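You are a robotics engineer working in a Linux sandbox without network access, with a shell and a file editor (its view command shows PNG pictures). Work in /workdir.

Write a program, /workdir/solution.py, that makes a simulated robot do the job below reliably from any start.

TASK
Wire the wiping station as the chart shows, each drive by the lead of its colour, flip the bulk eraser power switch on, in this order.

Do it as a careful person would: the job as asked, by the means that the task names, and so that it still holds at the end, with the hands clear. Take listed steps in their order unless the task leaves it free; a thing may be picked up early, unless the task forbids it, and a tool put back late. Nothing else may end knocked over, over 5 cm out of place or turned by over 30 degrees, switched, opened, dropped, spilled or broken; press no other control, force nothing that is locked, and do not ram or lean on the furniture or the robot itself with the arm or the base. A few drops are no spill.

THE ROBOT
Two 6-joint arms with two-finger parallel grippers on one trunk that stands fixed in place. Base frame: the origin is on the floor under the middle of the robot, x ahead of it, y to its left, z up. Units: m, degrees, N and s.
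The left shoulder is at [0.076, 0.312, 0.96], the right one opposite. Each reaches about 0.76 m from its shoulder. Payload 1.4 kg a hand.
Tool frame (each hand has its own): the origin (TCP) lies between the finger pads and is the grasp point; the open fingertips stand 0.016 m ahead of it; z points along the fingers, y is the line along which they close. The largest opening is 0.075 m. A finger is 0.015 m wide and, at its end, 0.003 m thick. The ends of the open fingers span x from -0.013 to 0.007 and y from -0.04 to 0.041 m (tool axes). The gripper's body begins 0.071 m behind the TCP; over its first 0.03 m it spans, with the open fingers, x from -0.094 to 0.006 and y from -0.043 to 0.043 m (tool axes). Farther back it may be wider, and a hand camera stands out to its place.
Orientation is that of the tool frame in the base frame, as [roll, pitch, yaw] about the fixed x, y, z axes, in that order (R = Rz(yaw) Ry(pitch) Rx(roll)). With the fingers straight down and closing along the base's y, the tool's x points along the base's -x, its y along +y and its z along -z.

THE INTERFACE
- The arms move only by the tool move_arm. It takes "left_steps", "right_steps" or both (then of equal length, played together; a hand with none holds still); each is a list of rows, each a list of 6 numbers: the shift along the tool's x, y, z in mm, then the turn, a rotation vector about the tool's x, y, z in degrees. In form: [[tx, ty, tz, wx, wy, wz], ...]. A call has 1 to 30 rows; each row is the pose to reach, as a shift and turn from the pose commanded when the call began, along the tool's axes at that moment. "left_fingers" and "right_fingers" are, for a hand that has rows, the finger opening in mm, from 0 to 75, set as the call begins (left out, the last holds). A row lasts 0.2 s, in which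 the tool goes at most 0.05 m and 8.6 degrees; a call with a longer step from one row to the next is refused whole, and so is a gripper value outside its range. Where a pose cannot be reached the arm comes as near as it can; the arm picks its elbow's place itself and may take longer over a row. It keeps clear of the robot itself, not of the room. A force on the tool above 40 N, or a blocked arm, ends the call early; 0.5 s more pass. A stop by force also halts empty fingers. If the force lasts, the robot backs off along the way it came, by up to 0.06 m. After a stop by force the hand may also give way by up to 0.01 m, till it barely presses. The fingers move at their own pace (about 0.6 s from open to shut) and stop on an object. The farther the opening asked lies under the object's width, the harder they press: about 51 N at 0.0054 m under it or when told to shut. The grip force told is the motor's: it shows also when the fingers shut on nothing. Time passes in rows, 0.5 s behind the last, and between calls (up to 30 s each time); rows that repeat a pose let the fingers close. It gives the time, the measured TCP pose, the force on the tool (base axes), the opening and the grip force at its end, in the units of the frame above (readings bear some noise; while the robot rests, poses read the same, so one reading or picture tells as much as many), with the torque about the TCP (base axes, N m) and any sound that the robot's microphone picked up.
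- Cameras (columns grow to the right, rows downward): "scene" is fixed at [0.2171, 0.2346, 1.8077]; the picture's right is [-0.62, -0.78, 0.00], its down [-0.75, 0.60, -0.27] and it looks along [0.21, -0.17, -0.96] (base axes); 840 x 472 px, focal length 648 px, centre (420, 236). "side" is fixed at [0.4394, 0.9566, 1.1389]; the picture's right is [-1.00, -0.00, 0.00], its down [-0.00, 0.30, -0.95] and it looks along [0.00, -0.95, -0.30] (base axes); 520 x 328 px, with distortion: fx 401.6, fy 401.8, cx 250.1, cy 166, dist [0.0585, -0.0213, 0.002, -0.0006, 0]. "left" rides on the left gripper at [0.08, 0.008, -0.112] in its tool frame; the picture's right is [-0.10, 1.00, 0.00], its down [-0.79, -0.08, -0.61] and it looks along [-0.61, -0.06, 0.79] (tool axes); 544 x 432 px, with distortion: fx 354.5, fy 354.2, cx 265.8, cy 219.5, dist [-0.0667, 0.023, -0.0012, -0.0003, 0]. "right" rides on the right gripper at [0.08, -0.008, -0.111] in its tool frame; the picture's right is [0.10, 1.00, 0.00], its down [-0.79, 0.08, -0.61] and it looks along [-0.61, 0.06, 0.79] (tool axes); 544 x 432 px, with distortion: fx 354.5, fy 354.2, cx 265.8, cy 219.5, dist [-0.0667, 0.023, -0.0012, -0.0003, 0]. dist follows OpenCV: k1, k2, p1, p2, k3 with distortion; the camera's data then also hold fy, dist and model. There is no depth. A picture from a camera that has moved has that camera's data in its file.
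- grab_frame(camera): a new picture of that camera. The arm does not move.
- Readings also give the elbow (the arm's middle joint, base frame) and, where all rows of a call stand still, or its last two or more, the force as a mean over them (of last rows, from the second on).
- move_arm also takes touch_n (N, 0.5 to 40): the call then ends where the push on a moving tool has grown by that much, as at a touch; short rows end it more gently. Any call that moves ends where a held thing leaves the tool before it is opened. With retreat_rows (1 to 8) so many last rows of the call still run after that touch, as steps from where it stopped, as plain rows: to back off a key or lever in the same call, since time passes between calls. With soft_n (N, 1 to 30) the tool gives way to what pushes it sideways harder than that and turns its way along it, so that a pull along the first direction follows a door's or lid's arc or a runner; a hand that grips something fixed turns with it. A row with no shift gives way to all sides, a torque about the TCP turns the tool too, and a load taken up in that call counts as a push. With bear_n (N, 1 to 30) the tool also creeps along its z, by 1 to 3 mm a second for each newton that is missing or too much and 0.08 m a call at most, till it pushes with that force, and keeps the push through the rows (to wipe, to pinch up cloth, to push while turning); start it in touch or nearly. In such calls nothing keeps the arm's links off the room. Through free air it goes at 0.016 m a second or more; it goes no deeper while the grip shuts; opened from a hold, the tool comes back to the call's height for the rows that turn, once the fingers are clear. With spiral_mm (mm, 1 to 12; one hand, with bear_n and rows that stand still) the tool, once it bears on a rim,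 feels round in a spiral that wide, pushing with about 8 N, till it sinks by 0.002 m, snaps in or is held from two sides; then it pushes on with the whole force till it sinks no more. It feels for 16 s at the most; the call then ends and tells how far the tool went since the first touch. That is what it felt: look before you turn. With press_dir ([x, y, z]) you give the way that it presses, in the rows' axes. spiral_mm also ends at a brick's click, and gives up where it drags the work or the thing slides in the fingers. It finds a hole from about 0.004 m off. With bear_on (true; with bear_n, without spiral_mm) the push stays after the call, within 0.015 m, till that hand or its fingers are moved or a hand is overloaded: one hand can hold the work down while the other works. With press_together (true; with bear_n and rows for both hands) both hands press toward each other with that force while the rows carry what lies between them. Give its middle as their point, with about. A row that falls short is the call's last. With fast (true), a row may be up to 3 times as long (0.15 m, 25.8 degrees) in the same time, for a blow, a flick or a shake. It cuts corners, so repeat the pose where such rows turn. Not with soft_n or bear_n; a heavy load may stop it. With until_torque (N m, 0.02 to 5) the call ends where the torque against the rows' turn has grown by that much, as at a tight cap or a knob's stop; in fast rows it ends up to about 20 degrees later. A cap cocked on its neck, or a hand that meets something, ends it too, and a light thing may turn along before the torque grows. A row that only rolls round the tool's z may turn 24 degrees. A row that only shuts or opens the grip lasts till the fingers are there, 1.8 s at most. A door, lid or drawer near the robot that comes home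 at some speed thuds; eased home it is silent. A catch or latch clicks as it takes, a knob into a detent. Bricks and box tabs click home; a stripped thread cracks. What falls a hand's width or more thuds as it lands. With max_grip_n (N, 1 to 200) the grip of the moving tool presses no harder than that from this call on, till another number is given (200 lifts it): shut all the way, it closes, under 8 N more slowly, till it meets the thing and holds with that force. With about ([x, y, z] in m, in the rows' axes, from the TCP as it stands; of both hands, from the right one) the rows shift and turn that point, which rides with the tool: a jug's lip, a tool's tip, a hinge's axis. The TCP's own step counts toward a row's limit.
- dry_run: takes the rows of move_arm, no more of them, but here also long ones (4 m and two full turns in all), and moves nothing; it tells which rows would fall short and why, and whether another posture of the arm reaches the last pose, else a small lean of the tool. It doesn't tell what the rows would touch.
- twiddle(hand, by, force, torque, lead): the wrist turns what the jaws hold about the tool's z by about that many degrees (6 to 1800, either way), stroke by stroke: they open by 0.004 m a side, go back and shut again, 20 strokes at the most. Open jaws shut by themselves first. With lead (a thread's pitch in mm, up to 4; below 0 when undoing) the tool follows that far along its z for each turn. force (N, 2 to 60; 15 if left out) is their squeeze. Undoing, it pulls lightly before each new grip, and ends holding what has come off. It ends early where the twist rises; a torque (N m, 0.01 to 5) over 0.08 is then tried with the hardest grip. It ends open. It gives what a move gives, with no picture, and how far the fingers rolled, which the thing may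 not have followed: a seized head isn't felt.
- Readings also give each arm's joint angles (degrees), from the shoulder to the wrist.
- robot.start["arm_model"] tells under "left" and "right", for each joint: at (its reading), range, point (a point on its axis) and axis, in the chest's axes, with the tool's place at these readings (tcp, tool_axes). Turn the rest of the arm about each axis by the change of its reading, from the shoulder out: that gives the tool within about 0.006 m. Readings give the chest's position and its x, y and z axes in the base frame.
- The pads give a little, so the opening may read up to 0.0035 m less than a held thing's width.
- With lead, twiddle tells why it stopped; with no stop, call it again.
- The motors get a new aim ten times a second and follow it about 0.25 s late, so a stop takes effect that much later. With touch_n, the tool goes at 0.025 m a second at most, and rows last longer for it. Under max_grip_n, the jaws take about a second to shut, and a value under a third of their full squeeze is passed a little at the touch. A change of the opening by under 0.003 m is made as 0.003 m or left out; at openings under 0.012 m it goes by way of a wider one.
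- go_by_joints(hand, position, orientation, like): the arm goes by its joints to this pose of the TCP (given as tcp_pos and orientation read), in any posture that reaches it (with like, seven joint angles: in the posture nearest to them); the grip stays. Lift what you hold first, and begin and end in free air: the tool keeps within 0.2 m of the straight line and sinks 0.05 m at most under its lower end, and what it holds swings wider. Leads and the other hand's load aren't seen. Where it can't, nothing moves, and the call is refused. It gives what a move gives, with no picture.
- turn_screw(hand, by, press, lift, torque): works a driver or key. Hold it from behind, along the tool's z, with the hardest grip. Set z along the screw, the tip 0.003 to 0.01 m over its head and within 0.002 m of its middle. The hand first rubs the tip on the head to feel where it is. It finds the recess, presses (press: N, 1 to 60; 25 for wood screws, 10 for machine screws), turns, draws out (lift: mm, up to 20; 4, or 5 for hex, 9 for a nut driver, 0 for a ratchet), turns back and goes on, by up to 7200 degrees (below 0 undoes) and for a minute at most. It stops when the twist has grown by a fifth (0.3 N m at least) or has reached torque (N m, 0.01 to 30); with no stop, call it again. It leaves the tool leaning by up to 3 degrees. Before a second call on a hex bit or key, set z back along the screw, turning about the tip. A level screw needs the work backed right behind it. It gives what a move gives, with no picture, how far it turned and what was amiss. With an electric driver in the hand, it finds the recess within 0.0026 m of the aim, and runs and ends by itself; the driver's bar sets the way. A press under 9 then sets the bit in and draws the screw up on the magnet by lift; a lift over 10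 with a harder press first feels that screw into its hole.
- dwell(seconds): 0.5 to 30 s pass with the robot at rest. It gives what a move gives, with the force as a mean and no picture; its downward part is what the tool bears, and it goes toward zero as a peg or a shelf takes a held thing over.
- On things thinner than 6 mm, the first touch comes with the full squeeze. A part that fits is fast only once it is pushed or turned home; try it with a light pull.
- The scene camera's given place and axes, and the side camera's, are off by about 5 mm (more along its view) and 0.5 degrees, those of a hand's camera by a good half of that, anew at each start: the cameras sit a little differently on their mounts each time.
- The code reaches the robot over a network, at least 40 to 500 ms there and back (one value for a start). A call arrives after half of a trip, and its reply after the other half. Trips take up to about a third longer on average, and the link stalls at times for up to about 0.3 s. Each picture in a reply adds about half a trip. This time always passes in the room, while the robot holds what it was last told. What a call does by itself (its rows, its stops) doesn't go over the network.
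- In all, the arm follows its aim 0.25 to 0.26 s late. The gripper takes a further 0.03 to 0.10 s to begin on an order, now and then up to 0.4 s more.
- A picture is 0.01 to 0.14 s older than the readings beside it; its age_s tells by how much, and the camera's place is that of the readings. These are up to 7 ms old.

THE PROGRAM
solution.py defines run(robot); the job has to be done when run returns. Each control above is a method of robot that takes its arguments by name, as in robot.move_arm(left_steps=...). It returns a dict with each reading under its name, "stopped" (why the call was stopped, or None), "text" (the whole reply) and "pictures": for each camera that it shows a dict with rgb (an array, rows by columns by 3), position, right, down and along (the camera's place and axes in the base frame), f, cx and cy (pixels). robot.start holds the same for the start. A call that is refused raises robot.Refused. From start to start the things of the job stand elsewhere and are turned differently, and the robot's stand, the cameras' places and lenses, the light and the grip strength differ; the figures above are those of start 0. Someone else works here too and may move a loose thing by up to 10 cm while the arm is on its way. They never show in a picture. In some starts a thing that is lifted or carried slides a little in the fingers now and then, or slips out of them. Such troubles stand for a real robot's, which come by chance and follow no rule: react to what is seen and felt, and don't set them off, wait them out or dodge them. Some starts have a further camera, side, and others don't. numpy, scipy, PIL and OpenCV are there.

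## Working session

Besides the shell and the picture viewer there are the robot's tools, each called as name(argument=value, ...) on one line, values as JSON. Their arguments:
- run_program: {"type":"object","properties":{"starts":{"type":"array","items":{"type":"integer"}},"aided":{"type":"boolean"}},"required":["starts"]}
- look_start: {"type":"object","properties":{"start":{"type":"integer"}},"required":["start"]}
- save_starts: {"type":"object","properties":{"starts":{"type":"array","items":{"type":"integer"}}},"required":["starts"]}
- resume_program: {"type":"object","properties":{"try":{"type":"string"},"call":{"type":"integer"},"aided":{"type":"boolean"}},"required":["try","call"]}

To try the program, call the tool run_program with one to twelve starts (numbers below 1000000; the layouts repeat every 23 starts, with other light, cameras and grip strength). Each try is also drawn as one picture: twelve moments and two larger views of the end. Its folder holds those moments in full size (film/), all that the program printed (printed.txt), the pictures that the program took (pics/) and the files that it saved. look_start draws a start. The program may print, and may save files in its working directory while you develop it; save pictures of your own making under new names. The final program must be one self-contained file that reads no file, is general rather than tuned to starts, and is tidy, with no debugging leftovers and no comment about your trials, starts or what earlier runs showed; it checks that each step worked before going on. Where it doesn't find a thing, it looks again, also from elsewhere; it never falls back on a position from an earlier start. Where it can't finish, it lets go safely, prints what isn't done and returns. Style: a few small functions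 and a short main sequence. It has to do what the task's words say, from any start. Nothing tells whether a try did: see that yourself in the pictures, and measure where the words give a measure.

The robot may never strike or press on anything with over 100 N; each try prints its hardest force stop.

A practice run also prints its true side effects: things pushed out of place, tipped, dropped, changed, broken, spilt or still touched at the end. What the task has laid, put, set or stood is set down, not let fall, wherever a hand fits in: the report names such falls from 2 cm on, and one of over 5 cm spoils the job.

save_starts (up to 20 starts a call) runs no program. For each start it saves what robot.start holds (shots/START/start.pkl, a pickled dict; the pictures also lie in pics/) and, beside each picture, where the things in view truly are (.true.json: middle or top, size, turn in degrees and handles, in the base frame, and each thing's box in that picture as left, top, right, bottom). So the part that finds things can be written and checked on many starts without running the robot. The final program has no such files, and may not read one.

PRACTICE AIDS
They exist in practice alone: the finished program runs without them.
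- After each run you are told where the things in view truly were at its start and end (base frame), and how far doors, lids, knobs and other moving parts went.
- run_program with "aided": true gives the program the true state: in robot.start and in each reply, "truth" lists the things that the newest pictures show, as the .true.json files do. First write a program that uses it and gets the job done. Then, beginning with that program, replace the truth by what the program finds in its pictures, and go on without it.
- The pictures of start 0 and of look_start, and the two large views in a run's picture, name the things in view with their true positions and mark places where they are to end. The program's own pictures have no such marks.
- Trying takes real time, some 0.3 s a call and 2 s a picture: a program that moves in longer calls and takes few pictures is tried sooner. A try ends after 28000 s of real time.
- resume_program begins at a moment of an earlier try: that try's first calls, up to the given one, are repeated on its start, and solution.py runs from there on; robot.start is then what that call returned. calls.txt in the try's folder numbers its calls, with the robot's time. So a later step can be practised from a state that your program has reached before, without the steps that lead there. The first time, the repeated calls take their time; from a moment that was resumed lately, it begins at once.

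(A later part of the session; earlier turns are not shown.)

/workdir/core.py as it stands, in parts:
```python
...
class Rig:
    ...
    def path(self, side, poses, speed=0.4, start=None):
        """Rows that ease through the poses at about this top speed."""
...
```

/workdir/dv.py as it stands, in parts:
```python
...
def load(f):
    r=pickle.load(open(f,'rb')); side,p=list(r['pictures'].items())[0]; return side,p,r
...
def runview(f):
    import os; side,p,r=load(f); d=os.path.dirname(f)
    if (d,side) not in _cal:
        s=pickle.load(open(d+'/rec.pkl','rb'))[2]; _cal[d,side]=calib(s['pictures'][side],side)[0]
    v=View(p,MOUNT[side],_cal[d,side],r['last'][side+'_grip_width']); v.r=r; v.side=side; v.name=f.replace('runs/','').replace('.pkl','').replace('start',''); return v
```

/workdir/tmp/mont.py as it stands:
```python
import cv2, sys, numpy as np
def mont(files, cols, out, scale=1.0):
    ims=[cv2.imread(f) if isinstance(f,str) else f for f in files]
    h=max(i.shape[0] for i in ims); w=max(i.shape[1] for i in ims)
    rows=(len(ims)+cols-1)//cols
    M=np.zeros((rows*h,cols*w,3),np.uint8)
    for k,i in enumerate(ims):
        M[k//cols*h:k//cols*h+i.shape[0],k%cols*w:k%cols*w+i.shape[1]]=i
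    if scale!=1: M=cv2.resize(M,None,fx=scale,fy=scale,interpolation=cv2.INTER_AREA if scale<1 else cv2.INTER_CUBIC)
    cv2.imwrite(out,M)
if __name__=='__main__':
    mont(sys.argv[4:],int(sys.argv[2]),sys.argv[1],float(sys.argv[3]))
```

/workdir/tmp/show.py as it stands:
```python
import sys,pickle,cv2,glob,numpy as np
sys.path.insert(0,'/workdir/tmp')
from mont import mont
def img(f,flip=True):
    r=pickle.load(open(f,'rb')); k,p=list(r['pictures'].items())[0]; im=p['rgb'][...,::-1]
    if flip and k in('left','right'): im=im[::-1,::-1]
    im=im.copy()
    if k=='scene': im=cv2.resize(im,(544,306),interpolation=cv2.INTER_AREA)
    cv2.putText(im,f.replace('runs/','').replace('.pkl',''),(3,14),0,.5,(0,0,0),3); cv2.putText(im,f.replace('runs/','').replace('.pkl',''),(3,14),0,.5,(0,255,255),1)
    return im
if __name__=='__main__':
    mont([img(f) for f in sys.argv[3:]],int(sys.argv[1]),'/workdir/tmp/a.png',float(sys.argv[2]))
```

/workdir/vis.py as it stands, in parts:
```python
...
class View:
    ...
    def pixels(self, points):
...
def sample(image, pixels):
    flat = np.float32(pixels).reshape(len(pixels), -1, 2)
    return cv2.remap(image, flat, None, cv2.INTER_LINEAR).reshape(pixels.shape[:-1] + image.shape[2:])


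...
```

run_program(starts=[0,1,2,3,4,5,6,7,8,9,10,11], aided=true)

```text
start 0: the program ran to its end; ended at 25 s after 31 calls; force stops 0; side effects: none; picture: runs/017_start0/film.png
truly, at the start (base frame, m): red drive lead middle [0.563, 0.369, 0.743]; red drive plug middle [0.567, 0.264, 0.745], turned -164.0 degrees; red drive plug middle [0.615, 0.277, 0.745], turned -164.0 degrees; yellow drive lead middle [0.392, 0.395, 0.743]; yellow drive plug middle [0.383, 0.289, 0.745], turned -172.0 degrees; yellow drive plug middle [0.432, 0.297, 0.745], turned -172.0 degrees; green drive lead middle [0.453, 0.286, 0.743]; green drive plug middle [0.382, 0.205, 0.745], turned -178.0 degrees; green drive plug middle [0.432, 0.206, 0.745], turned -178.0 degrees; blue drive lead middle [0.476, -0.345, 0.743]; blue drive plug middle [0.451, -0.242, 0.745], turned 0.0 degrees; blue drive plug middle [0.501, -0.242, 0.745], turned 0.0 degrees; white drive lead middle [0.407, -0.271, 0.743]; white drive plug middle [0.374, -0.17, 0.745], turned 4.0 degrees; white drive plug middle [0.424, -0.167, 0.745], turned 4.0 degrees; orange drive lead middle [0.477, -0.259, 0.747]
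truly, at the end (base frame, m): red drive lead middle [0.563, 0.369, 0.743]; red drive plug middle [0.567, 0.264, 0.745], turned -164.0 degrees; red drive plug middle [0.615, 0.277, 0.745], turned -164.0 degrees; yellow drive lead middle [0.392, 0.395, 0.743]; yellow drive plug middle [0.383, 0.289, 0.745], turned -172.0 degrees; yellow drive plug middle [0.432, 0.297, 0.745], turned -172.0 degrees; green drive lead middle [0.453, 0.286, 0.743]; green drive plug middle [0.382, 0.205, 0.745], turned -178.0 degrees; green drive plug middle [0.432, 0.206, 0.745], turned -178.0 degrees; blue drive lead middle [0.476, -0.345, 0.743]; blue drive plug middle [0.451, -0.242, 0.745], turned 0.0 degrees; blue drive plug middle [0.501, -0.242, 0.745], turned 0.0 degrees; white drive lead middle [0.407, -0.271, 0.743]; white drive plug middle [0.374, -0.17, 0.745], turned 4.0 degrees; white drive plug middle [0.424, -0.167, 0.745], turned 4.0 degrees; orange drive lead middle [0.477, -0.259, 0.747]

start 1: the program ran to its end; ended at 23 s after 31 calls; force stops 0; side effects: none; picture: runs/017_start1/film.png
truly, at the start (base frame, m): red drive lead middle [0.468, 0.415, 0.744]; red drive plug middle [0.456, 0.31, 0.745], turned -172.0 degrees; red drive plug middle [0.506, 0.317, 0.745], turned -173.0 degrees; yellow drive lead middle [0.385, 0.336, 0.743]; yellow drive plug middle [0.36, 0.233, 0.745], turned 180.0 degrees; yellow drive plug middle [0.41, 0.233, 0.745], turned 180.0 degrees; green drive lead middle [0.501, 0.346, 0.743]; green drive plug middle [0.475, 0.244, 0.745], turned 179.0 degrees; green drive plug middle [0.525, 0.244, 0.745], turned 179.0 degrees; blue drive lead middle [0.606, -0.21, 0.744]; blue drive plug middle [0.615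, -0.104, 0.745], turned -17.0 degrees; blue drive plug middle [0.662, -0.122, 0.745], turned -19.0 degrees; white drive lead middle [0.415, -0.297, 0.743]; white drive plug middle [0.377, -0.199, 0.745], turned 7.0 degrees; white drive plug middle [0.427, -0.192, 0.745], turned 7.0 degrees; orange drive lead middle [0.551, -0.244, 0.743]
truly, at the end (base frame, m): red drive lead middle [0.468, 0.415, 0.744]; red drive plug middle [0.456, 0.31, 0.745], turned -172.0 degrees; red drive plug middle [0.506, 0.317, 0.745], turned -173.0 degrees; yellow drive lead middle [0.385, 0.336, 0.743]; yellow drive plug middle [0.36, 0.233, 0.745], turned 180.0 degrees; yellow drive plug middle [0.41, 0.233, 0.745], turned 180.0 degrees; green drive lead middle [0.501, 0.346, 0.743]; green drive plug middle [0.475, 0.244, 0.745], turned 179.0 degrees; green drive plug middle [0.525, 0.244, 0.745], turned 179.0 degrees; blue drive lead middle [0.606, -0.21, 0.744]; blue drive plug middle [0.615, -0.104, 0.745], turned -17.0 degrees; blue drive plug middle [0.662, -0.122, 0.745], turned -19.0 degrees; white drive lead middle [0.415, -0.297, 0.743]; white drive plug middle [0.377, -0.199, 0.745], turned 7.0 degrees; white drive plug middle [0.427, -0.192, 0.745], turned 7.0 degrees; orange drive lead middle [0.551, -0.244, 0.743]

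start 2: the program ran to its end; ended at 36 s after 36 calls; force stops 3, the hardest at 47 N; side effects: none; picture: runs/017_start2/film.png
truly, at the start (base frame, m): red drive lead middle [0.711, 0.342, 0.743]; red drive plug middle [0.643, 0.261, 0.745], turned 154.0 degrees; red drive plug middle [0.688, 0.239, 0.745], turned 154.0 degrees; yellow drive lead middle [0.331, 0.212, 0.742]; yellow drive plug middle [0.351, 0.109, 0.745], turned -155.0 degrees; yellow drive plug middle [0.396, 0.129, 0.745], turned -155.0 degrees; green drive lead middle [0.464, 0.334, 0.743]; green drive plug middle [0.488, 0.231, 0.745], turned -153.0 degrees; green drive plug middle [0.533, 0.254, 0.745], turned -153.0 degrees; blue drive lead middle [0.483, -0.321, 0.744]; blue drive plug middle [0.457, -0.218, 0.745], turned 1.0 degrees; blue drive plug middle [0.507, -0.218, 0.745], turned 0.0 degrees; white drive lead middle [0.367, -0.188, 0.743]; white drive plug middle [0.337, -0.087, 0.745], turned 2.0 degrees; white drive plug middle [0.387, -0.085, 0.745], turned 2.0 degrees; orange drive lead middle [0.462, -0.248, 0.743]
truly, at the end (base frame, m): red drive lead middle [0.711, 0.342, 0.743]; red drive plug middle [0.643, 0.261, 0.745], turned 154.0 degrees; red drive plug middle [0.688, 0.239, 0.745], turned 154.0 degrees; yellow drive lead middle [0.331, 0.212, 0.742]; yellow drive plug middle [0.351, 0.109, 0.745], turned -155.0 degrees; yellow drive plug middle [0.396, 0.129, 0.745], turned -155.0 degrees; green drive lead middle [0.464, 0.334, 0.743]; green drive plug middle [0.488, 0.231, 0.745], turned -153.0 degrees; green drive plug middle [0.533, 0.254, 0.745], turned -153.0 degrees; blue drive lead middle [0.483, -0.321, 0.744];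 blue drive plug middle [0.457, -0.218, 0.745], turned 1.0 degrees; blue drive plug middle [0.507, -0.218, 0.745], turned 0.0 degrees; white drive lead middle [0.367, -0.188, 0.743]; white drive plug middle [0.337, -0.087, 0.745], turned 2.0 degrees; white drive plug middle [0.387, -0.085, 0.745], turned 2.0 degrees; orange drive lead middle [0.462, -0.248, 0.743]

start 3: the program ran to its end; ended at 31 s after 31 calls; force stops 0; side effects: none; picture: runs/017_start3/film.png
truly, at the start (base frame, m): red drive lead middle [0.568, 0.417, 0.743]; red drive plug middle [0.542, 0.315, 0.745], turned 180.0 degrees; red drive plug middle [0.592, 0.314, 0.745], turned 180.0 degrees; yellow drive lead middle [0.393, 0.347, 0.744]; yellow drive plug middle [0.346, 0.25, 0.745], turned 165.0 degrees; yellow drive plug middle [0.397, 0.244, 0.745], turned 165.0 degrees; green drive lead middle [0.447, 0.4, 0.743]; green drive plug middle [0.451, 0.301, 0.746], turned -159.0 degrees; green drive plug middle [0.499, 0.303, 0.745], turned -163.0 degrees; blue drive lead middle [0.659, -0.221, 0.743]; blue drive plug middle [0.586, -0.144, 0.745], turned 30.0 degrees; blue drive plug middle [0.629, -0.119, 0.745], turned 30.0 degrees; white drive lead middle [0.385, -0.27, 0.743]; white drive plug middle [0.351, -0.17, 0.745], turned 5.0 degrees; white drive plug middle [0.401, -0.166, 0.745], turned 5.0 degrees; orange drive lead middle [0.492, -0.229, 0.743]
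truly, at the end (base frame, m): red drive lead middle [0.568, 0.417, 0.743]; red drive plug middle [0.542, 0.315, 0.745], turned 180.0 degrees; red drive plug middle [0.592, 0.314, 0.745], turned 180.0 degrees; yellow drive lead middle [0.393, 0.347, 0.744]; yellow drive plug middle [0.346, 0.25, 0.745], turned 165.0 degrees; yellow drive plug middle [0.397, 0.244, 0.745], turned 165.0 degrees; green drive lead middle [0.447, 0.4, 0.743]; green drive plug middle [0.451, 0.301, 0.746], turned -159.0 degrees; green drive plug middle [0.499, 0.303, 0.745], turned -163.0 degrees; blue drive lead middle [0.659, -0.221, 0.743]; blue drive plug middle [0.586, -0.144, 0.745], turned 30.0 degrees; blue drive plug middle [0.629, -0.119, 0.745], turned 30.0 degrees; white drive lead middle [0.385, -0.27, 0.743]; white drive plug middle [0.351, -0.17, 0.745], turned 5.0 degrees; white drive plug middle [0.401, -0.166, 0.745], turned 5.0 degrees; orange drive lead middle [0.492, -0.229, 0.743]

start 4: the program ran to its end; ended at 24 s after 31 calls; force stops 0; side effects: none; picture: runs/017_start4/film.png
truly, at the start (base frame, m): red drive lead middle [0.599, 0.374, 0.743]; red drive plug middle [0.564, 0.275, 0.745], turned 174.0 degrees; red drive plug middle [0.614, 0.27, 0.745], turned 174.0 degrees; yellow drive lead middle [0.393, 0.376, 0.743]; yellow drive plug middle [0.361, 0.275, 0.745], turned 176.0 degrees; yellow drive plug middle [0.411, 0.272, 0.745], turned 176.0 degrees; green drive lead middle [0.481, 0.391, 0.743]; green drive plug middle [0.458, 0.288, 0.745], turned -180.0 degrees; green drive plug middle [0.508, 0.289, 0.745], turned -180.0 degrees; blue drive lead middle [0.607, -0.291, 0.743]; blue drive plug middle [0.578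, -0.19, 0.745], turned 3.0 degrees; blue drive plug middle [0.628, -0.188, 0.745], turned 3.0 degrees; white drive lead middle [0.35, -0.23, 0.743]; white drive plug middle [0.343, -0.125, 0.745], turned -10.0 degrees; white drive plug middle [0.393, -0.134, 0.745], turned -10.0 degrees; orange drive lead middle [0.514, -0.268, 0.743]
truly, at the end (base frame, m): red drive lead middle [0.599, 0.374, 0.743]; red drive plug middle [0.564, 0.275, 0.745], turned 174.0 degrees; red drive plug middle [0.614, 0.27, 0.745], turned 174.0 degrees; yellow drive lead middle [0.393, 0.376, 0.743]; yellow drive plug middle [0.361, 0.275, 0.745], turned 176.0 degrees; yellow drive plug middle [0.411, 0.272, 0.745], turned 176.0 degrees; green drive lead middle [0.481, 0.391, 0.743]; green drive plug middle [0.458, 0.288, 0.745], turned -180.0 degrees; green drive plug middle [0.508, 0.289, 0.745], turned -180.0 degrees; blue drive lead middle [0.607, -0.291, 0.743]; blue drive plug middle [0.578, -0.19, 0.745], turned 3.0 degrees; blue drive plug middle [0.628, -0.188, 0.745], turned 3.0 degrees; white drive lead middle [0.35, -0.23, 0.743]; white drive plug middle [0.343, -0.125, 0.745], turned -10.0 degrees; white drive plug middle [0.393, -0.134, 0.745], turned -10.0 degrees; orange drive lead middle [0.514, -0.268, 0.743]

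start 5: the program ran to its end; ended at 25 s after 31 calls; force stops 0; side effects: none; picture: runs/017_start5/film.png
truly, at the start (base frame, m): red drive lead middle [0.634, 0.377, 0.743]; red drive plug middle [0.621, 0.272, 0.745], turned -173.0 degrees; red drive plug middle [0.671, 0.278, 0.745], turned -173.0 degrees; yellow drive lead middle [0.418, 0.391, 0.743]; yellow drive plug middle [0.368, 0.298, 0.745], turned 165.0 degrees; yellow drive plug middle [0.416, 0.286, 0.745], turned 165.0 degrees; green drive lead middle [0.501, 0.372, 0.743]; green drive plug middle [0.475, 0.269, 0.745], turned 179.0 degrees; green drive plug middle [0.525, 0.269, 0.745], turned 179.0 degrees; blue drive lead middle [0.6, -0.276, 0.743]; blue drive plug middle [0.572, -0.174, 0.745], turned 2.0 degrees; blue drive plug middle [0.622, -0.173, 0.745], turned 2.0 degrees; white drive lead middle [0.403, -0.28, 0.743]; white drive plug middle [0.392, -0.175, 0.745], turned -8.0 degrees; white drive plug middle [0.442, -0.181, 0.745], turned -8.0 degrees; orange drive lead middle [0.521, -0.275, 0.743]
truly, at the end (base frame, m): red drive lead middle [0.634, 0.377, 0.743]; red drive plug middle [0.621, 0.272, 0.745], turned -173.0 degrees; red drive plug middle [0.671, 0.278, 0.745], turned -173.0 degrees; yellow drive plug middle [0.416, 0.286, 0.745], turned 165.0 degrees; green drive lead middle [0.501, 0.372, 0.743]; green drive plug middle [0.475, 0.269, 0.745], turned 179.0 degrees; green drive plug middle [0.525, 0.269, 0.745], turned 179.0 degrees; blue drive lead middle [0.6, -0.276, 0.743]; blue drive plug middle [0.572, -0.174, 0.745], turned 2.0 degrees; blue drive plug middle [0.622, -0.173, 0.745], turned 2.0 degrees; white drive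 lead middle [0.403, -0.28, 0.743]; white drive plug middle [0.392, -0.175, 0.745], turned -8.0 degrees; white drive plug middle [0.442, -0.181, 0.745], turned -8.0 degrees; orange drive lead middle [0.521, -0.275, 0.743]; orange drive plug middle [0.486, -0.175, 0.745], turned 6.0 degrees; orange drive plug middle [0.536, -0.17, 0.745], turned 6.0 degrees

start 6: the program ran to its end; ended at 27 s after 31 calls; force stops 0; side effects: none; picture: runs/017_start6/film.png
truly, at the start (base frame, m): red drive lead middle [0.655, 0.339, 0.743]; red drive plug middle [0.641, 0.235, 0.745], turned -174.0 degrees; red drive plug middle [0.691, 0.24, 0.745], turned -174.0 degrees; yellow drive lead middle [0.398, 0.319, 0.743]; yellow drive plug middle [0.369, 0.217, 0.745], turned 178.0 degrees; yellow drive plug middle [0.419, 0.215, 0.745], turned 178.0 degrees; green drive lead middle [0.491, 0.382, 0.743]; green drive plug middle [0.501, 0.277, 0.745], turned -161.0 degrees; green drive plug middle [0.548, 0.294, 0.745], turned -161.0 degrees; blue drive lead middle [0.637, -0.227, 0.743]; blue drive plug middle [0.639, -0.122, 0.745], turned -15.0 degrees; blue drive plug middle [0.687, -0.134, 0.745], turned -15.0 degrees; white drive lead middle [0.398, -0.263, 0.743]; white drive plug middle [0.392, -0.158, 0.745], turned -11.0 degrees; white drive plug middle [0.441, -0.167, 0.745], turned -11.0 degrees; orange drive lead middle [0.486, -0.271, 0.743]
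truly, at the end (base frame, m): red drive lead middle [0.655, 0.339, 0.743]; red drive plug middle [0.641, 0.235, 0.745], turned -174.0 degrees; red drive plug middle [0.691, 0.24, 0.745], turned -174.0 degrees; yellow drive lead middle [0.398, 0.319, 0.743]; yellow drive plug middle [0.369, 0.217, 0.745], turned 178.0 degrees; yellow drive plug middle [0.419, 0.215, 0.745], turned 178.0 degrees; green drive lead middle [0.491, 0.382, 0.743]; green drive plug middle [0.501, 0.277, 0.745], turned -161.0 degrees; green drive plug middle [0.548, 0.294, 0.745], turned -161.0 degrees; blue drive lead middle [0.637, -0.227, 0.743]; blue drive plug middle [0.639, -0.122, 0.745], turned -15.0 degrees; blue drive plug middle [0.687, -0.134, 0.745], turned -15.0 degrees; white drive lead middle [0.398, -0.263, 0.743]; white drive plug middle [0.392, -0.158, 0.745], turned -11.0 degrees; white drive plug middle [0.441, -0.167, 0.745], turned -11.0 degrees; orange drive lead middle [0.486, -0.271, 0.743]

start 7: the program ran to its end; ended at 31 s after 31 calls; force stops 0; side effects: none; picture: runs/017_start7/film.png
truly, at the start (base frame, m): red drive lead middle [0.629, 0.344, 0.743]; red drive plug middle [0.574, 0.253, 0.745], turned 163.0 degrees; red drive plug middle [0.622, 0.238, 0.745], turned 163.0 degrees; yellow drive lead middle [0.354, 0.38, 0.743]; yellow drive plug middle [0.365, 0.275, 0.745], turned -160.0 degrees; yellow drive plug middle [0.412, 0.292, 0.745], turned -160.0 degrees; green drive lead middle [0.473, 0.394, 0.743]; green drive plug middle [0.453, 0.29, 0.745], turned -177.0 degrees; green drive plug middle [0.503, 0.292, 0.745], turned -177.0 degrees; blue drive lead middle [0.56, -0.248, 0.743]; blue drive plug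 middle [0.579, -0.144, 0.745], turned -24.0 degrees; blue drive plug middle [0.624, -0.165, 0.745], turned -25.0 degrees; white drive lead middle [0.386, -0.269, 0.743]; white drive plug middle [0.358, -0.168, 0.745], turned 1.0 degrees; white drive plug middle [0.408, -0.166, 0.745], turned 1.0 degrees; orange drive lead middle [0.517, -0.284, 0.744]
truly, at the end (base frame, m): red drive lead middle [0.629, 0.344, 0.743]; red drive plug middle [0.574, 0.253, 0.745], turned 163.0 degrees; red drive plug middle [0.622, 0.238, 0.745], turned 163.0 degrees; yellow drive lead middle [0.354, 0.38, 0.743]; yellow drive plug middle [0.365, 0.275, 0.745], turned -160.0 degrees; yellow drive plug middle [0.412, 0.292, 0.745], turned -160.0 degrees; green drive lead middle [0.473, 0.394, 0.743]; green drive plug middle [0.453, 0.29, 0.745], turned -177.0 degrees; green drive plug middle [0.503, 0.292, 0.745], turned -177.0 degrees; blue drive lead middle [0.56, -0.248, 0.743]; blue drive plug middle [0.579, -0.144, 0.745], turned -24.0 degrees; blue drive plug middle [0.624, -0.165, 0.745], turned -25.0 degrees; white drive lead middle [0.386, -0.269, 0.743]; white drive plug middle [0.358, -0.168, 0.745], turned 1.0 degrees; white drive plug middle [0.408, -0.166, 0.745], turned 1.0 degrees; orange drive lead middle [0.517, -0.284, 0.744]

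start 8: the program ran to its end; ended at 27 s after 31 calls; force stops 0; side effects: none; picture: runs/017_start8/film.png
truly, at the start (base frame, m): red drive lead middle [0.612, 0.388, 0.743]; red drive plug middle [0.59, 0.284, 0.745], turned -178.0 degrees; red drive plug middle [0.64, 0.286, 0.745], turned -178.0 degrees; yellow drive lead middle [0.372, 0.386, 0.743]; yellow drive plug middle [0.391, 0.283, 0.745], turned -156.0 degrees; yellow drive plug middle [0.436, 0.303, 0.745], turned -156.0 degrees; green drive lead middle [0.485, 0.353, 0.743]; green drive plug middle [0.49, 0.247, 0.745], turned -164.0 degrees; green drive plug middle [0.538, 0.261, 0.745], turned -164.0 degrees; blue drive lead middle [0.637, -0.307, 0.743]; blue drive plug middle [0.579, -0.219, 0.745], turned 19.0 degrees; blue drive plug middle [0.626, -0.202, 0.745], turned 19.0 degrees; white drive lead middle [0.408, -0.256, 0.744]; white drive plug middle [0.379, -0.155, 0.745], turned 7.0 degrees; white drive plug middle [0.415, -0.153, 0.745], turned 8.0 degrees; orange drive lead middle [0.466, -0.243, 0.744]
truly, at the end (base frame, m): red drive lead middle [0.612, 0.388, 0.743]; red drive plug middle [0.59, 0.284, 0.745], turned -178.0 degrees; red drive plug middle [0.64, 0.286, 0.745], turned -178.0 degrees; yellow drive lead middle [0.372, 0.386, 0.743]; yellow drive plug middle [0.391, 0.283, 0.745], turned -156.0 degrees; yellow drive plug middle [0.436, 0.303, 0.745], turned -156.0 degrees; green drive lead middle [0.485, 0.353, 0.743]; green drive plug middle [0.49, 0.247, 0.745], turned -164.0 degrees; green drive plug middle [0.538, 0.261, 0.745], turned -164.0 degrees; blue drive lead middle [0.637, -0.307, 0.743]; blue drive plug middle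 [0.579, -0.219, 0.745], turned 19.0 degrees; blue drive plug middle [0.626, -0.202, 0.745], turned 19.0 degrees; white drive lead middle [0.408, -0.256, 0.744]; white drive plug middle [0.379, -0.155, 0.745], turned 7.0 degrees; white drive plug middle [0.415, -0.153, 0.745], turned 8.0 degrees; orange drive lead middle [0.466, -0.243, 0.744]

start 9: the program ran to its end; ended at 27 s after 31 calls; force stops 0; side effects: none; picture: runs/017_start9/film.png
truly, at the start (base frame, m): red drive lead middle [0.594, 0.37, 0.743]; red drive plug middle [0.573, 0.267, 0.745], turned -178.0 degrees; red drive plug middle [0.623, 0.269, 0.745], turned -178.0 degrees; yellow drive lead middle [0.38, 0.331, 0.743]; yellow drive plug middle [0.381, 0.225, 0.745], turned -166.0 degrees; yellow drive plug middle [0.43, 0.237, 0.745], turned -166.0 degrees; green drive lead middle [0.51, 0.383, 0.743]; green drive plug middle [0.476, 0.283, 0.745], turned 174.0 degrees; green drive plug middle [0.525, 0.278, 0.745], turned 174.0 degrees; blue drive lead middle [0.599, -0.249, 0.743]; blue drive plug middle [0.612, -0.145, 0.745], turned -21.0 degrees; blue drive plug middle [0.659, -0.162, 0.745], turned -21.0 degrees; white drive lead middle [0.371, -0.237, 0.743]; white drive plug middle [0.348, -0.134, 0.745], turned -1.0 degrees; white drive plug middle [0.398, -0.135, 0.745], turned -1.0 degrees; orange drive lead middle [0.485, -0.278, 0.743]
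truly, at the end (base frame, m): red drive lead middle [0.594, 0.37, 0.743]; red drive plug middle [0.573, 0.267, 0.745], turned -178.0 degrees; red drive plug middle [0.623, 0.269, 0.745], turned -178.0 degrees; yellow drive lead middle [0.38, 0.331, 0.743]; yellow drive plug middle [0.381, 0.225, 0.745], turned -166.0 degrees; yellow drive plug middle [0.43, 0.237, 0.745], turned -166.0 degrees; green drive lead middle [0.51, 0.383, 0.743]; green drive plug middle [0.476, 0.283, 0.745], turned 174.0 degrees; green drive plug middle [0.525, 0.278, 0.745], turned 174.0 degrees; blue drive lead middle [0.599, -0.249, 0.743]; blue drive plug middle [0.612, -0.145, 0.745], turned -21.0 degrees; blue drive plug middle [0.659, -0.162, 0.745], turned -21.0 degrees; white drive lead middle [0.371, -0.237, 0.743]; white drive plug middle [0.348, -0.134, 0.745], turned -1.0 degrees; white drive plug middle [0.398, -0.135, 0.745], turned -1.0 degrees; orange drive lead middle [0.485, -0.278, 0.743]

start 10: the program ran to its end; ended at 30 s after 31 calls; force stops 0; side effects: none; picture: runs/017_start10/film.png
truly, at the start (base frame, m): red drive lead middle [0.604, 0.366, 0.743]; red drive plug middle [0.582, 0.263, 0.745], turned -179.0 degrees; red drive plug middle [0.631, 0.264, 0.745], turned -179.0 degrees; yellow drive lead middle [0.349, 0.296, 0.743]; yellow drive plug middle [0.34, 0.191, 0.745], turned -172.0 degrees; yellow drive plug middle [0.389, 0.199, 0.745], turned -172.0 degrees; green drive lead middle [0.403, 0.382, 0.743]; green drive plug middle [0.4, 0.277, 0.745], turned -168.0 degrees; green drive plug middle [0.449, 0.287, 0.745], turned -168.0 degrees; blue drive lead middle [0.613, -0.275, 0.743]; blue drive plug middle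 [0.619, -0.17, 0.745], turned -17.0 degrees; blue drive plug middle [0.667, -0.185, 0.745], turned -17.0 degrees; white drive lead middle [0.352, -0.228, 0.743]; white drive plug middle [0.366, -0.124, 0.745], turned -22.0 degrees; white drive plug middle [0.412, -0.142, 0.745], turned -22.0 degrees; orange drive lead middle [0.539, -0.232, 0.743]
truly, at the end (base frame, m): red drive lead middle [0.604, 0.366, 0.743]; red drive plug middle [0.582, 0.263, 0.745], turned -179.0 degrees; red drive plug middle [0.631, 0.264, 0.745], turned -179.0 degrees; yellow drive lead middle [0.349, 0.296, 0.743]; yellow drive plug middle [0.34, 0.191, 0.745], turned -172.0 degrees; yellow drive plug middle [0.389, 0.199, 0.745], turned -172.0 degrees; green drive lead middle [0.403, 0.382, 0.743]; green drive plug middle [0.4, 0.277, 0.745], turned -168.0 degrees; green drive plug middle [0.449, 0.287, 0.745], turned -168.0 degrees; blue drive lead middle [0.613, -0.275, 0.743]; blue drive plug middle [0.619, -0.17, 0.745], turned -17.0 degrees; blue drive plug middle [0.667, -0.185, 0.745], turned -17.0 degrees; white drive lead middle [0.352, -0.228, 0.743]; white drive plug middle [0.366, -0.124, 0.745], turned -22.0 degrees; white drive plug middle [0.412, -0.142, 0.745], turned -22.0 degrees; orange drive lead middle [0.539, -0.232, 0.743]

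start 11: the program ran to its end; ended at 35 s after 36 calls; force stops 3, the hardest at 51 N; side effects: none; picture: runs/017_start11/film.png
truly, at the start (base frame, m): red drive lead middle [0.686, 0.324, 0.743]; red drive plug middle [0.607, 0.254, 0.745], turned 145.0 degrees; red drive plug middle [0.648, 0.226, 0.745], turned 145.0 degrees; yellow drive lead middle [0.422, 0.319, 0.743]; yellow drive plug middle [0.352, 0.24, 0.745], turned 152.0 degrees; yellow drive plug middle [0.396, 0.217, 0.745], turned 152.0 degrees; green drive lead middle [0.532, 0.337, 0.743]; green drive plug middle [0.508, 0.234, 0.745], turned -180.0 degrees; green drive plug middle [0.558, 0.234, 0.745], turned -180.0 degrees; blue drive lead middle [0.599, -0.313, 0.743]; blue drive plug middle [0.583, -0.215, 0.746], turned -7.0 degrees; blue drive plug middle [0.621, -0.208, 0.745], turned 0.0 degrees; white drive lead middle [0.371, -0.287, 0.743]; white drive plug middle [0.377, -0.182, 0.745], turned -17.0 degrees; white drive plug middle [0.425, -0.197, 0.745], turned -17.0 degrees; orange drive lead middle [0.543, -0.294, 0.744]
truly, at the end (base frame, m): red drive lead middle [0.686, 0.324, 0.743]; red drive plug middle [0.607, 0.254, 0.745], turned 145.0 degrees; red drive plug middle [0.648, 0.226, 0.745], turned 145.0 degrees; yellow drive lead middle [0.422, 0.319, 0.743]; yellow drive plug middle [0.352, 0.24, 0.745], turned 152.0 degrees; yellow drive plug middle [0.396, 0.217, 0.745], turned 152.0 degrees; green drive lead middle [0.532, 0.337, 0.743]; green drive plug middle [0.508, 0.234, 0.745], turned -180.0 degrees; green drive plug middle [0.558, 0.234, 0.745], turned -180.0 degrees; blue drive lead middle [0.599, -0.313, 0.743];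 blue drive plug middle [0.583, -0.215, 0.746], turned -7.0 degrees; blue drive plug middle [0.621, -0.208, 0.745], turned 0.0 degrees; white drive lead middle [0.371, -0.287, 0.743]; white drive plug middle [0.377, -0.182, 0.745], turned -17.0 degrees; white drive plug middle [0.425, -0.197, 0.745], turned -17.0 degrees; orange drive lead middle [0.543, -0.294, 0.744]
```

```bash
cd /workdir; grep -v "^left\|^right\|^chart\|^S\|^rack\|^hub\|grab" runs/017_start2/log.txt | cut -c1-260; grep -i "stop\|force\|block" runs/017_start11/log.txt | cut -c1-200; python tmp/show.py 4 0.75 runs/017_start{2,11,0}/p*_l{chart,S1,rack,hub}.pkl
```

```text
  #1 go_b t=0.9 (2s) l:[0.2513, 0.4716, 1.0008] w=0.0751 F=[-0.4, 0.5, -0.2]  
  #2 go_b t=1.8 (4s) r:[0.2633, -0.5761, 1.0083] w=0.0751 F=[-0.7, 0.0, -0.1]  
  #3 move t=3.5 (8s) l:[0.2989, 0.3743, 0.9971] w=0.0 F=[0.1, 2.4, 0.2] r:[0.2885, -0.5571, 1.02] w=0.0003 F=[-4.3, 1.7, -2.9] stopped in row 5 (right hand): the force on the tool passed its limit at 46 N (the readings are from after the stop); the commanded p
  #4 go_b t=4.5 (10s) l:[0.2969, 0.3751, 0.9974] w=0.0 F=[-0.4, 0.7, -1.9]  
  #5 go_b t=5.4 (12s) r:[0.288, -0.5584, 1.0205] w=0.0 F=[-0.2, -2.0, -0.3]  
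  #8 move t=7.9 (21s) l:[0.443, 0.358, 0.9264] w=0.0 F=[3.9, 1.5, 1.7] r:[0.3652, -0.5638, 1.0319] w=0.0038 F=[-12.4, -16.3, 9.7] stopped in row 5 (right hand): the force on the tool passed its limit at 47 N (the readings are from after the stop); the commande
  #9 go_b t=8.9 (23s) l:[0.4401, 0.3576, 0.9277] w=0.0 F=[-1.1, -0.4, -0.1]  
  #10 go_b t=9.8 (26s) r:[0.3598, -0.57, 1.0349] w=0.0023 F=[-0.6, -0.8, 0.4]  
  #13 move t=12.1 (34s) r:[0.3706, -0.5387, 1.0571] w=0.0038 F=[-0.6, 6.6, 12.8] stopped in row 4 (right hand): the force on the tool passed its limit at 43 N (the readings are from after the stop); the commanded pose is now the measured one 
  #14 go_b t=13.1 (36s) r:[0.3706, -0.5479, 1.0532] w=0.0038 F=[1.8, -0.7, -0.4]  
  #15 move t=14.8 (40s) l:[0.4567, 0.0976, 1.0344] w=0.0 F=[4.2, -2.6, 2.6]  
  #17 move t=16.6 (46s) l:[0.3857, -0.0046, 0.9615] w=0.0 F=[-5.8, 5.1, -4.0]  
  #19 move t=18.1 (51s) l:[0.3809, 0.0094, 0.8805] w=0.0 F=[3.6, -5.2, -1.3]  
  #21 move t=19.8 (55s) l:[0.5491, 0.0685, 0.8997] w=0.0 F=[-4.8, 3.0, 0.5]  
  #23 move t=21.8 (61s) l:[0.433, 0.04, 0.8313] w=0.0 F=[0.9, -0.5, 0.7]  
  #25 move t=24.1 (68s) l:[0.3091, 0.3049, 0.9942] w=0.0 F=[-0.1, 0.1, -2.6]  
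  #26 move t=26.4 (72s) r:[0.4584, -0.1042, 1.0414] w=0.0041 F=[2.1, 0.7, 2.1]  
  #28 move t=28.2 (77s) r:[0.3924, 0.0033, 0.9615] w=0.0041 F=[-5.3, -5.5, -2.9]  
  #30 move t=29.7 (82s) r:[0.3855, -0.0118, 0.8779] w=0.0041 F=[3.3, 4.5, -1.4]  
  #32 move t=31.5 (86s) r:[0.5515, -0.0687, 0.8997] w=0.0041 F=[-5.0, -4.1, 0.4]  
  #34 move t=33.4 (90s) r:[0.4346, -0.0395, 0.8296] w=0.0041 F=[0.1, 0.7, 0.6]  
  #36 move t=35.8 (97s) r:[0.3059, -0.3017, 0.9899] w=0.0041 F=[-0.7, -0.1, -2.8]  
  #3 move t=3.4 (9s) l:[0.3214, 0.2703, 0.9835] w=0.0 F=[2.3, -2.6, 0.8] r:[0.2845, -0.5587, 1.0193] w=0.0 F=[-4.4, 1.0, -1.7] stopped in row 5 (right hand): the force on the tool passed its limit at 
  #8 move t=7.5 (25s) l:[0.4481, 0.2981, 0.9218] w=0.0 F=[2.7, -0.5, 0.2] r:[0.3328, -0.5665, 1.0286] w=0.0025 F=[2.7, -2.9, 1.8] stopped in row 5 (right hand): the force on the tool passed its limit 
  #13 move t=11.6 (40s) r:[0.3528, -0.527, 1.068] w=0.0105 F=[-3.8, 3.7, 7.7] stopped in row 4 (right hand): the force on the tool passed its limit at 50 N (the readings are from after the stop); the 
```

View /workdir/tmp/a.png

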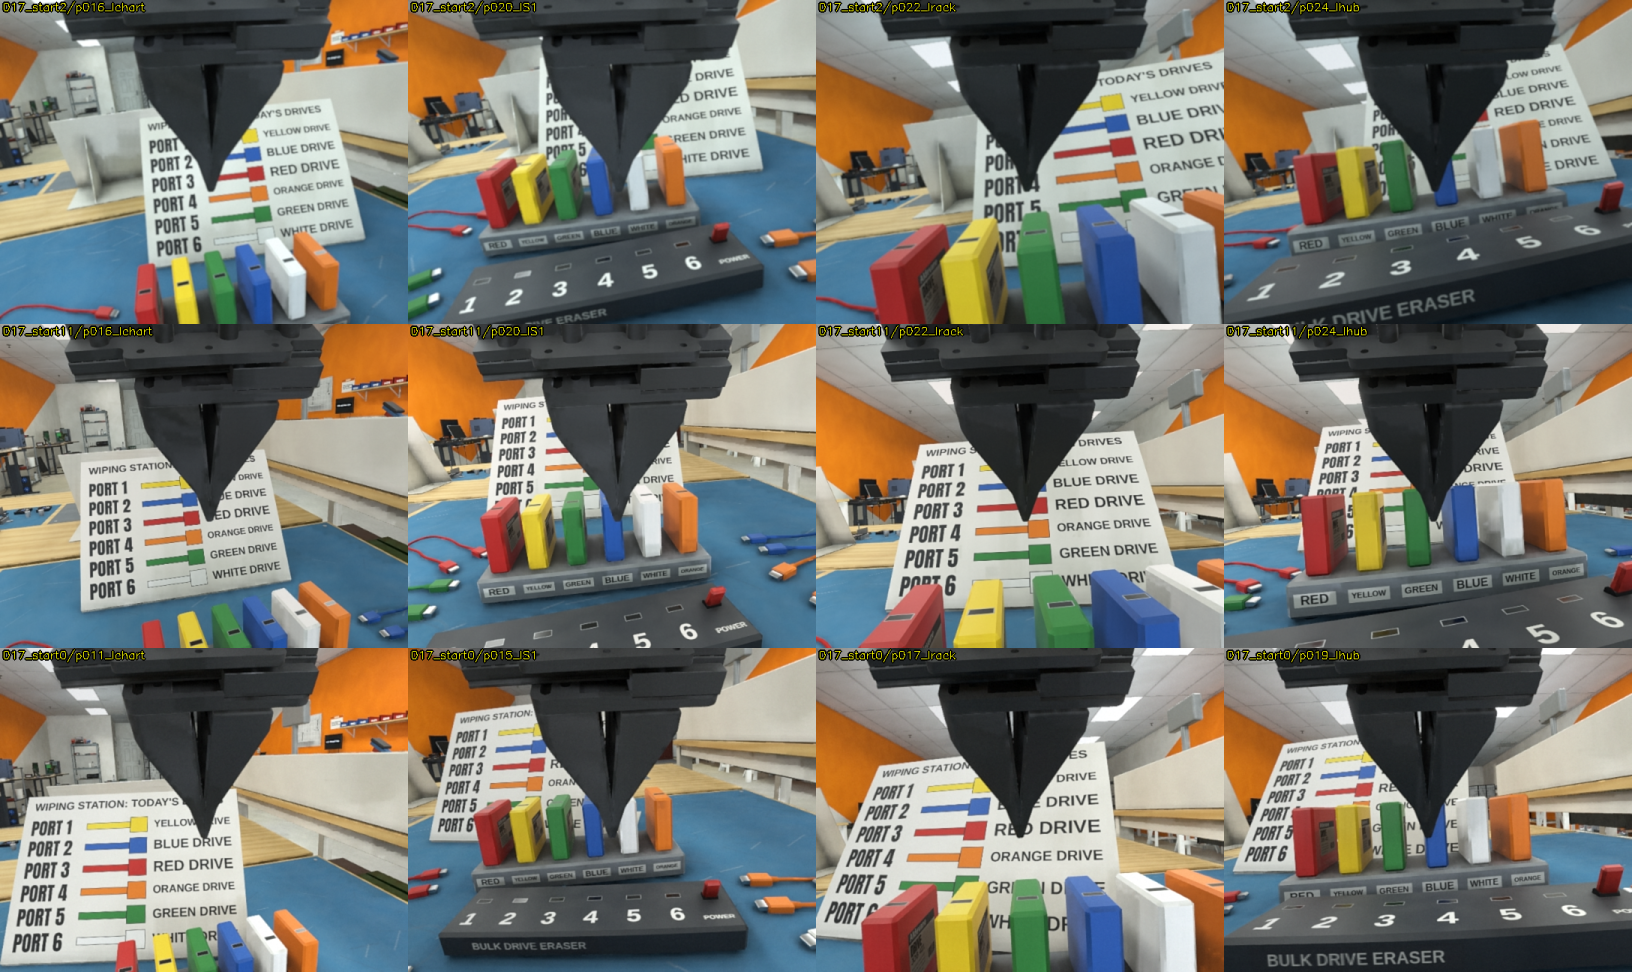

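```bash
cd /workdir && python - <<'EOF'
import sys; sys.path.insert(0,'/workdir')
from dv import *
for n in range(23):
    s=pickle.load(open(f'shots/{n}/start.pkl','rb')); print(n,s['right_tcp_pos'],s['right_orientation'],s['left_tcp_pos'],np.round(s['pictures']['scene']['position'],2),'side' in s['pictures'])
ims=[cv2.imread(f'shots/{n}/pics/000_scene.png') for n in (2,11)]+[cv2.imread(f'shots/{n}/pics/000_right.png')[::-1,::-1] for n in (2,11)]
mont(ims,2,'tmp/a.png',1)
EOF
```

```text
0 [0.2543, -0.0953, 1.0038] [179.5, -0.2, -179.2] [0.2482, 0.48, 1.0008] [0.22 0.23 1.81] True
1 [0.2604, -0.0863, 1.0033] [-179.7, 0.5, -179.4] [0.3272, 0.2188, 1.003] [ 0.23 -0.65  1.42] True
2 [0.2633, -0.5761, 1.0083] [-178.3, 0.6, 179.5] [0.2513, 0.4716, 1.0008] [0.24 0.91 1.09] True
3 [0.2541, -0.0965, 1.0031] [179.9, 0.0, -179.3] [0.242, 0.4874, 1.0028] [0.19 0.31 1.81] True
4 [0.263, -0.0652, 1.0035] [179.6, -0.3, -179.4] [0.246, 0.4834, 1.0002] [1.12 0.38 1.47] True
5 [0.2556, -0.0925, 1.003] [179.9, 0.0, -179.1] [0.3249, 0.2255, 1.0035] [ 0.4  -0.69  1.43] True
6 [0.3083, -0.1227, 1.0035] [179.5, -0.4, -179.4] [0.2787, 0.1833, 1.0027] [-0.07  0.75  1.13] True
7 [0.2542, -0.0946, 1.0036] [179.7, 0.0, -179.1] [0.285, 0.1757, 1.0028] [ 1.09 -0.22  1.52] True
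8 [0.2538, -0.0976, 1.0032] [179.9, 0.1, -179.3] [0.2447, 0.4864, 1.0005] [ 0.24 -0.7   1.4 ] True
9 [0.3079, -0.1266, 1.0034] [179.9, 0.1, -179.3] [0.2461, 0.482, 1.0013] [0.3  0.29 1.81] True
10 [0.2598, -0.0873, 1.0028] [-179.6, 0.5, -179.1] [0.3009, 0.1434, 1.0033] [0.03 0.71 1.37] True
11 [0.2645, -0.5747, 1.0059] [-178.7, 0.5, 179.4] [0.2902, 0.1645, 1.0032] [0.27 0.81 1.26] True
12 [0.2589, -0.0903, 1.0031] [-179.6, 0.5, -179.3] [0.2467, 0.4803, 1.0006] [0.1  0.95 1.08] True
13 [0.26, -0.087, 1.0032] [-179.4, 0.5, -179.3] [0.2396, 0.4897, 1.0003] [0.5  0.96 1.14] True
14 [0.2564, -0.0891, 1.0034] [179.5, -0.2, -179.4] [0.2461, 0.4838, 1.001] [0.11 0.94 1.08] True
15 [0.2631, -0.0711, 1.0032] [-179.7, 0.1, -179.3] [0.2468, 0.4772, 1.0281] [-0.17  0.67  1.31] True
16 [0.2607, -0.08, 1.003] [-179.8, 0.3, -179.2] [0.2452, 0.4795, 1.0019] [0.09 0.92 1.1 ] True
17 [0.308, -0.1216, 1.0031] [179.4, -0.4, -179.2] [0.3292, 0.2212, 1.0029] [0.   0.83 1.12] True
18 [0.2555, -0.0887, 1.0038] [179.3, -0.3, -179.2] [0.2472, 0.481, 1.0008] [0.38 1.01 1.1 ] True
19 [0.2613, -0.073, 1.0035] [179.6, -0.3, -179.4] [0.2796, 0.1825, 1.0034] [0.17 0.75 1.46] True
20 [0.2629, -0.0687, 1.0031] [179.9, 0.0, -179.2] [0.2796, 0.1829, 1.003] [0.23 0.79 1.4 ] True
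21 [0.3066, -0.1267, 1.0031] [179.5, -0.3, -179.2] [0.2488, 0.4827, 1.0003] [1.21 0.09 1.42] True
22 [0.2614, -0.0776, 1.0034] [-180.0, 0.2, -179.3] [0.2903, 0.1692, 1.0039] [-0.09  0.74  1.16] True
```

View /workdir/tmp/a.png

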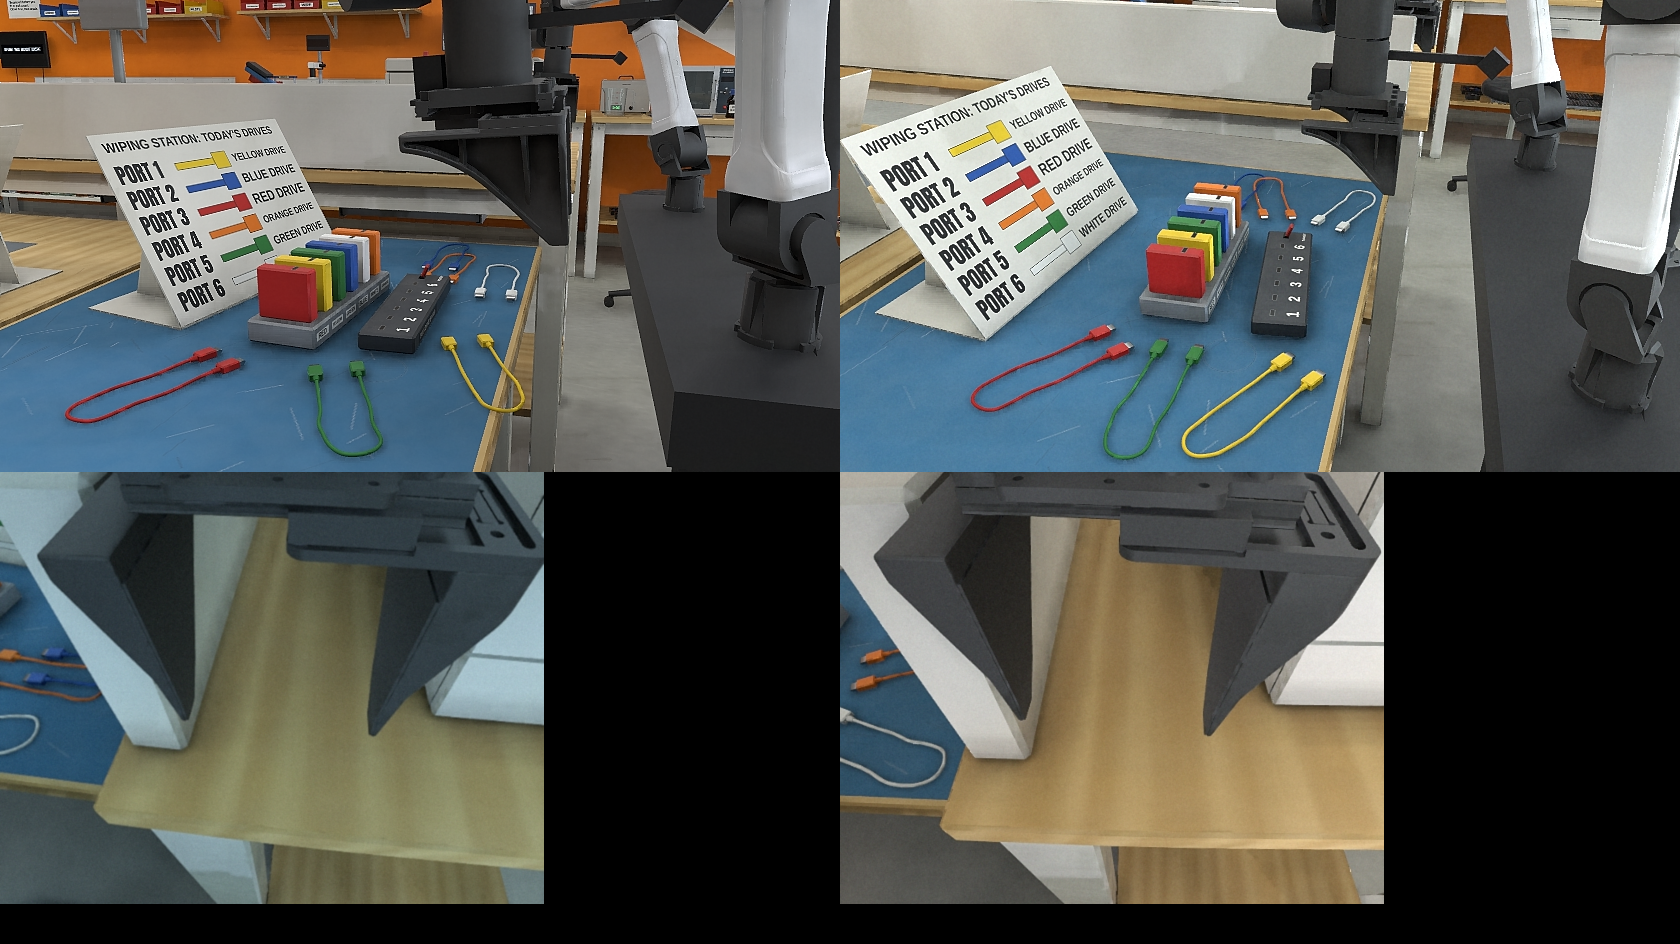

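```bash
cd /workdir && cat > tmp/s1.py <<'EOF'
import sys; sys.path.insert(0,'/workdir')
from dv import *
def top(v,x0,x1,y0,y1,z=.742,res=.001):
    X,Y=np.meshgrid(np.arange(x1,x0,-res),np.arange(y1,y0,-res),indexing='ij'); U=v.pixels(np.dstack([X,Y,X*0+z])); return (sample(v.rgb,U)*(.4+.6*sample(v.free,U))[...,None])[...,::-1].astype('u1')
ims=[]
for n in (0,1,3,4,5,6,7,8,9,10):
  for tag in ('llead0','rlead0','llead1','rlead1'):
    v=runview(glob.glob(f'runs/017_start{n}/p*_{tag}.pkl')[0]); x=.42 if '0' in tag else .62; y=.33 if tag[0]=='l' else -.26
    im=top(v,x-.13,x+.15,y-.24,y+.24); cv2.putText(im,f'{n}',(3,14),0,.5,(0,255,255),1); ims.append(im)
mont(ims[:24],4,'tmp/a.png',.9)
EOF
python tmp/s1.py
```

```text
(no output)
```

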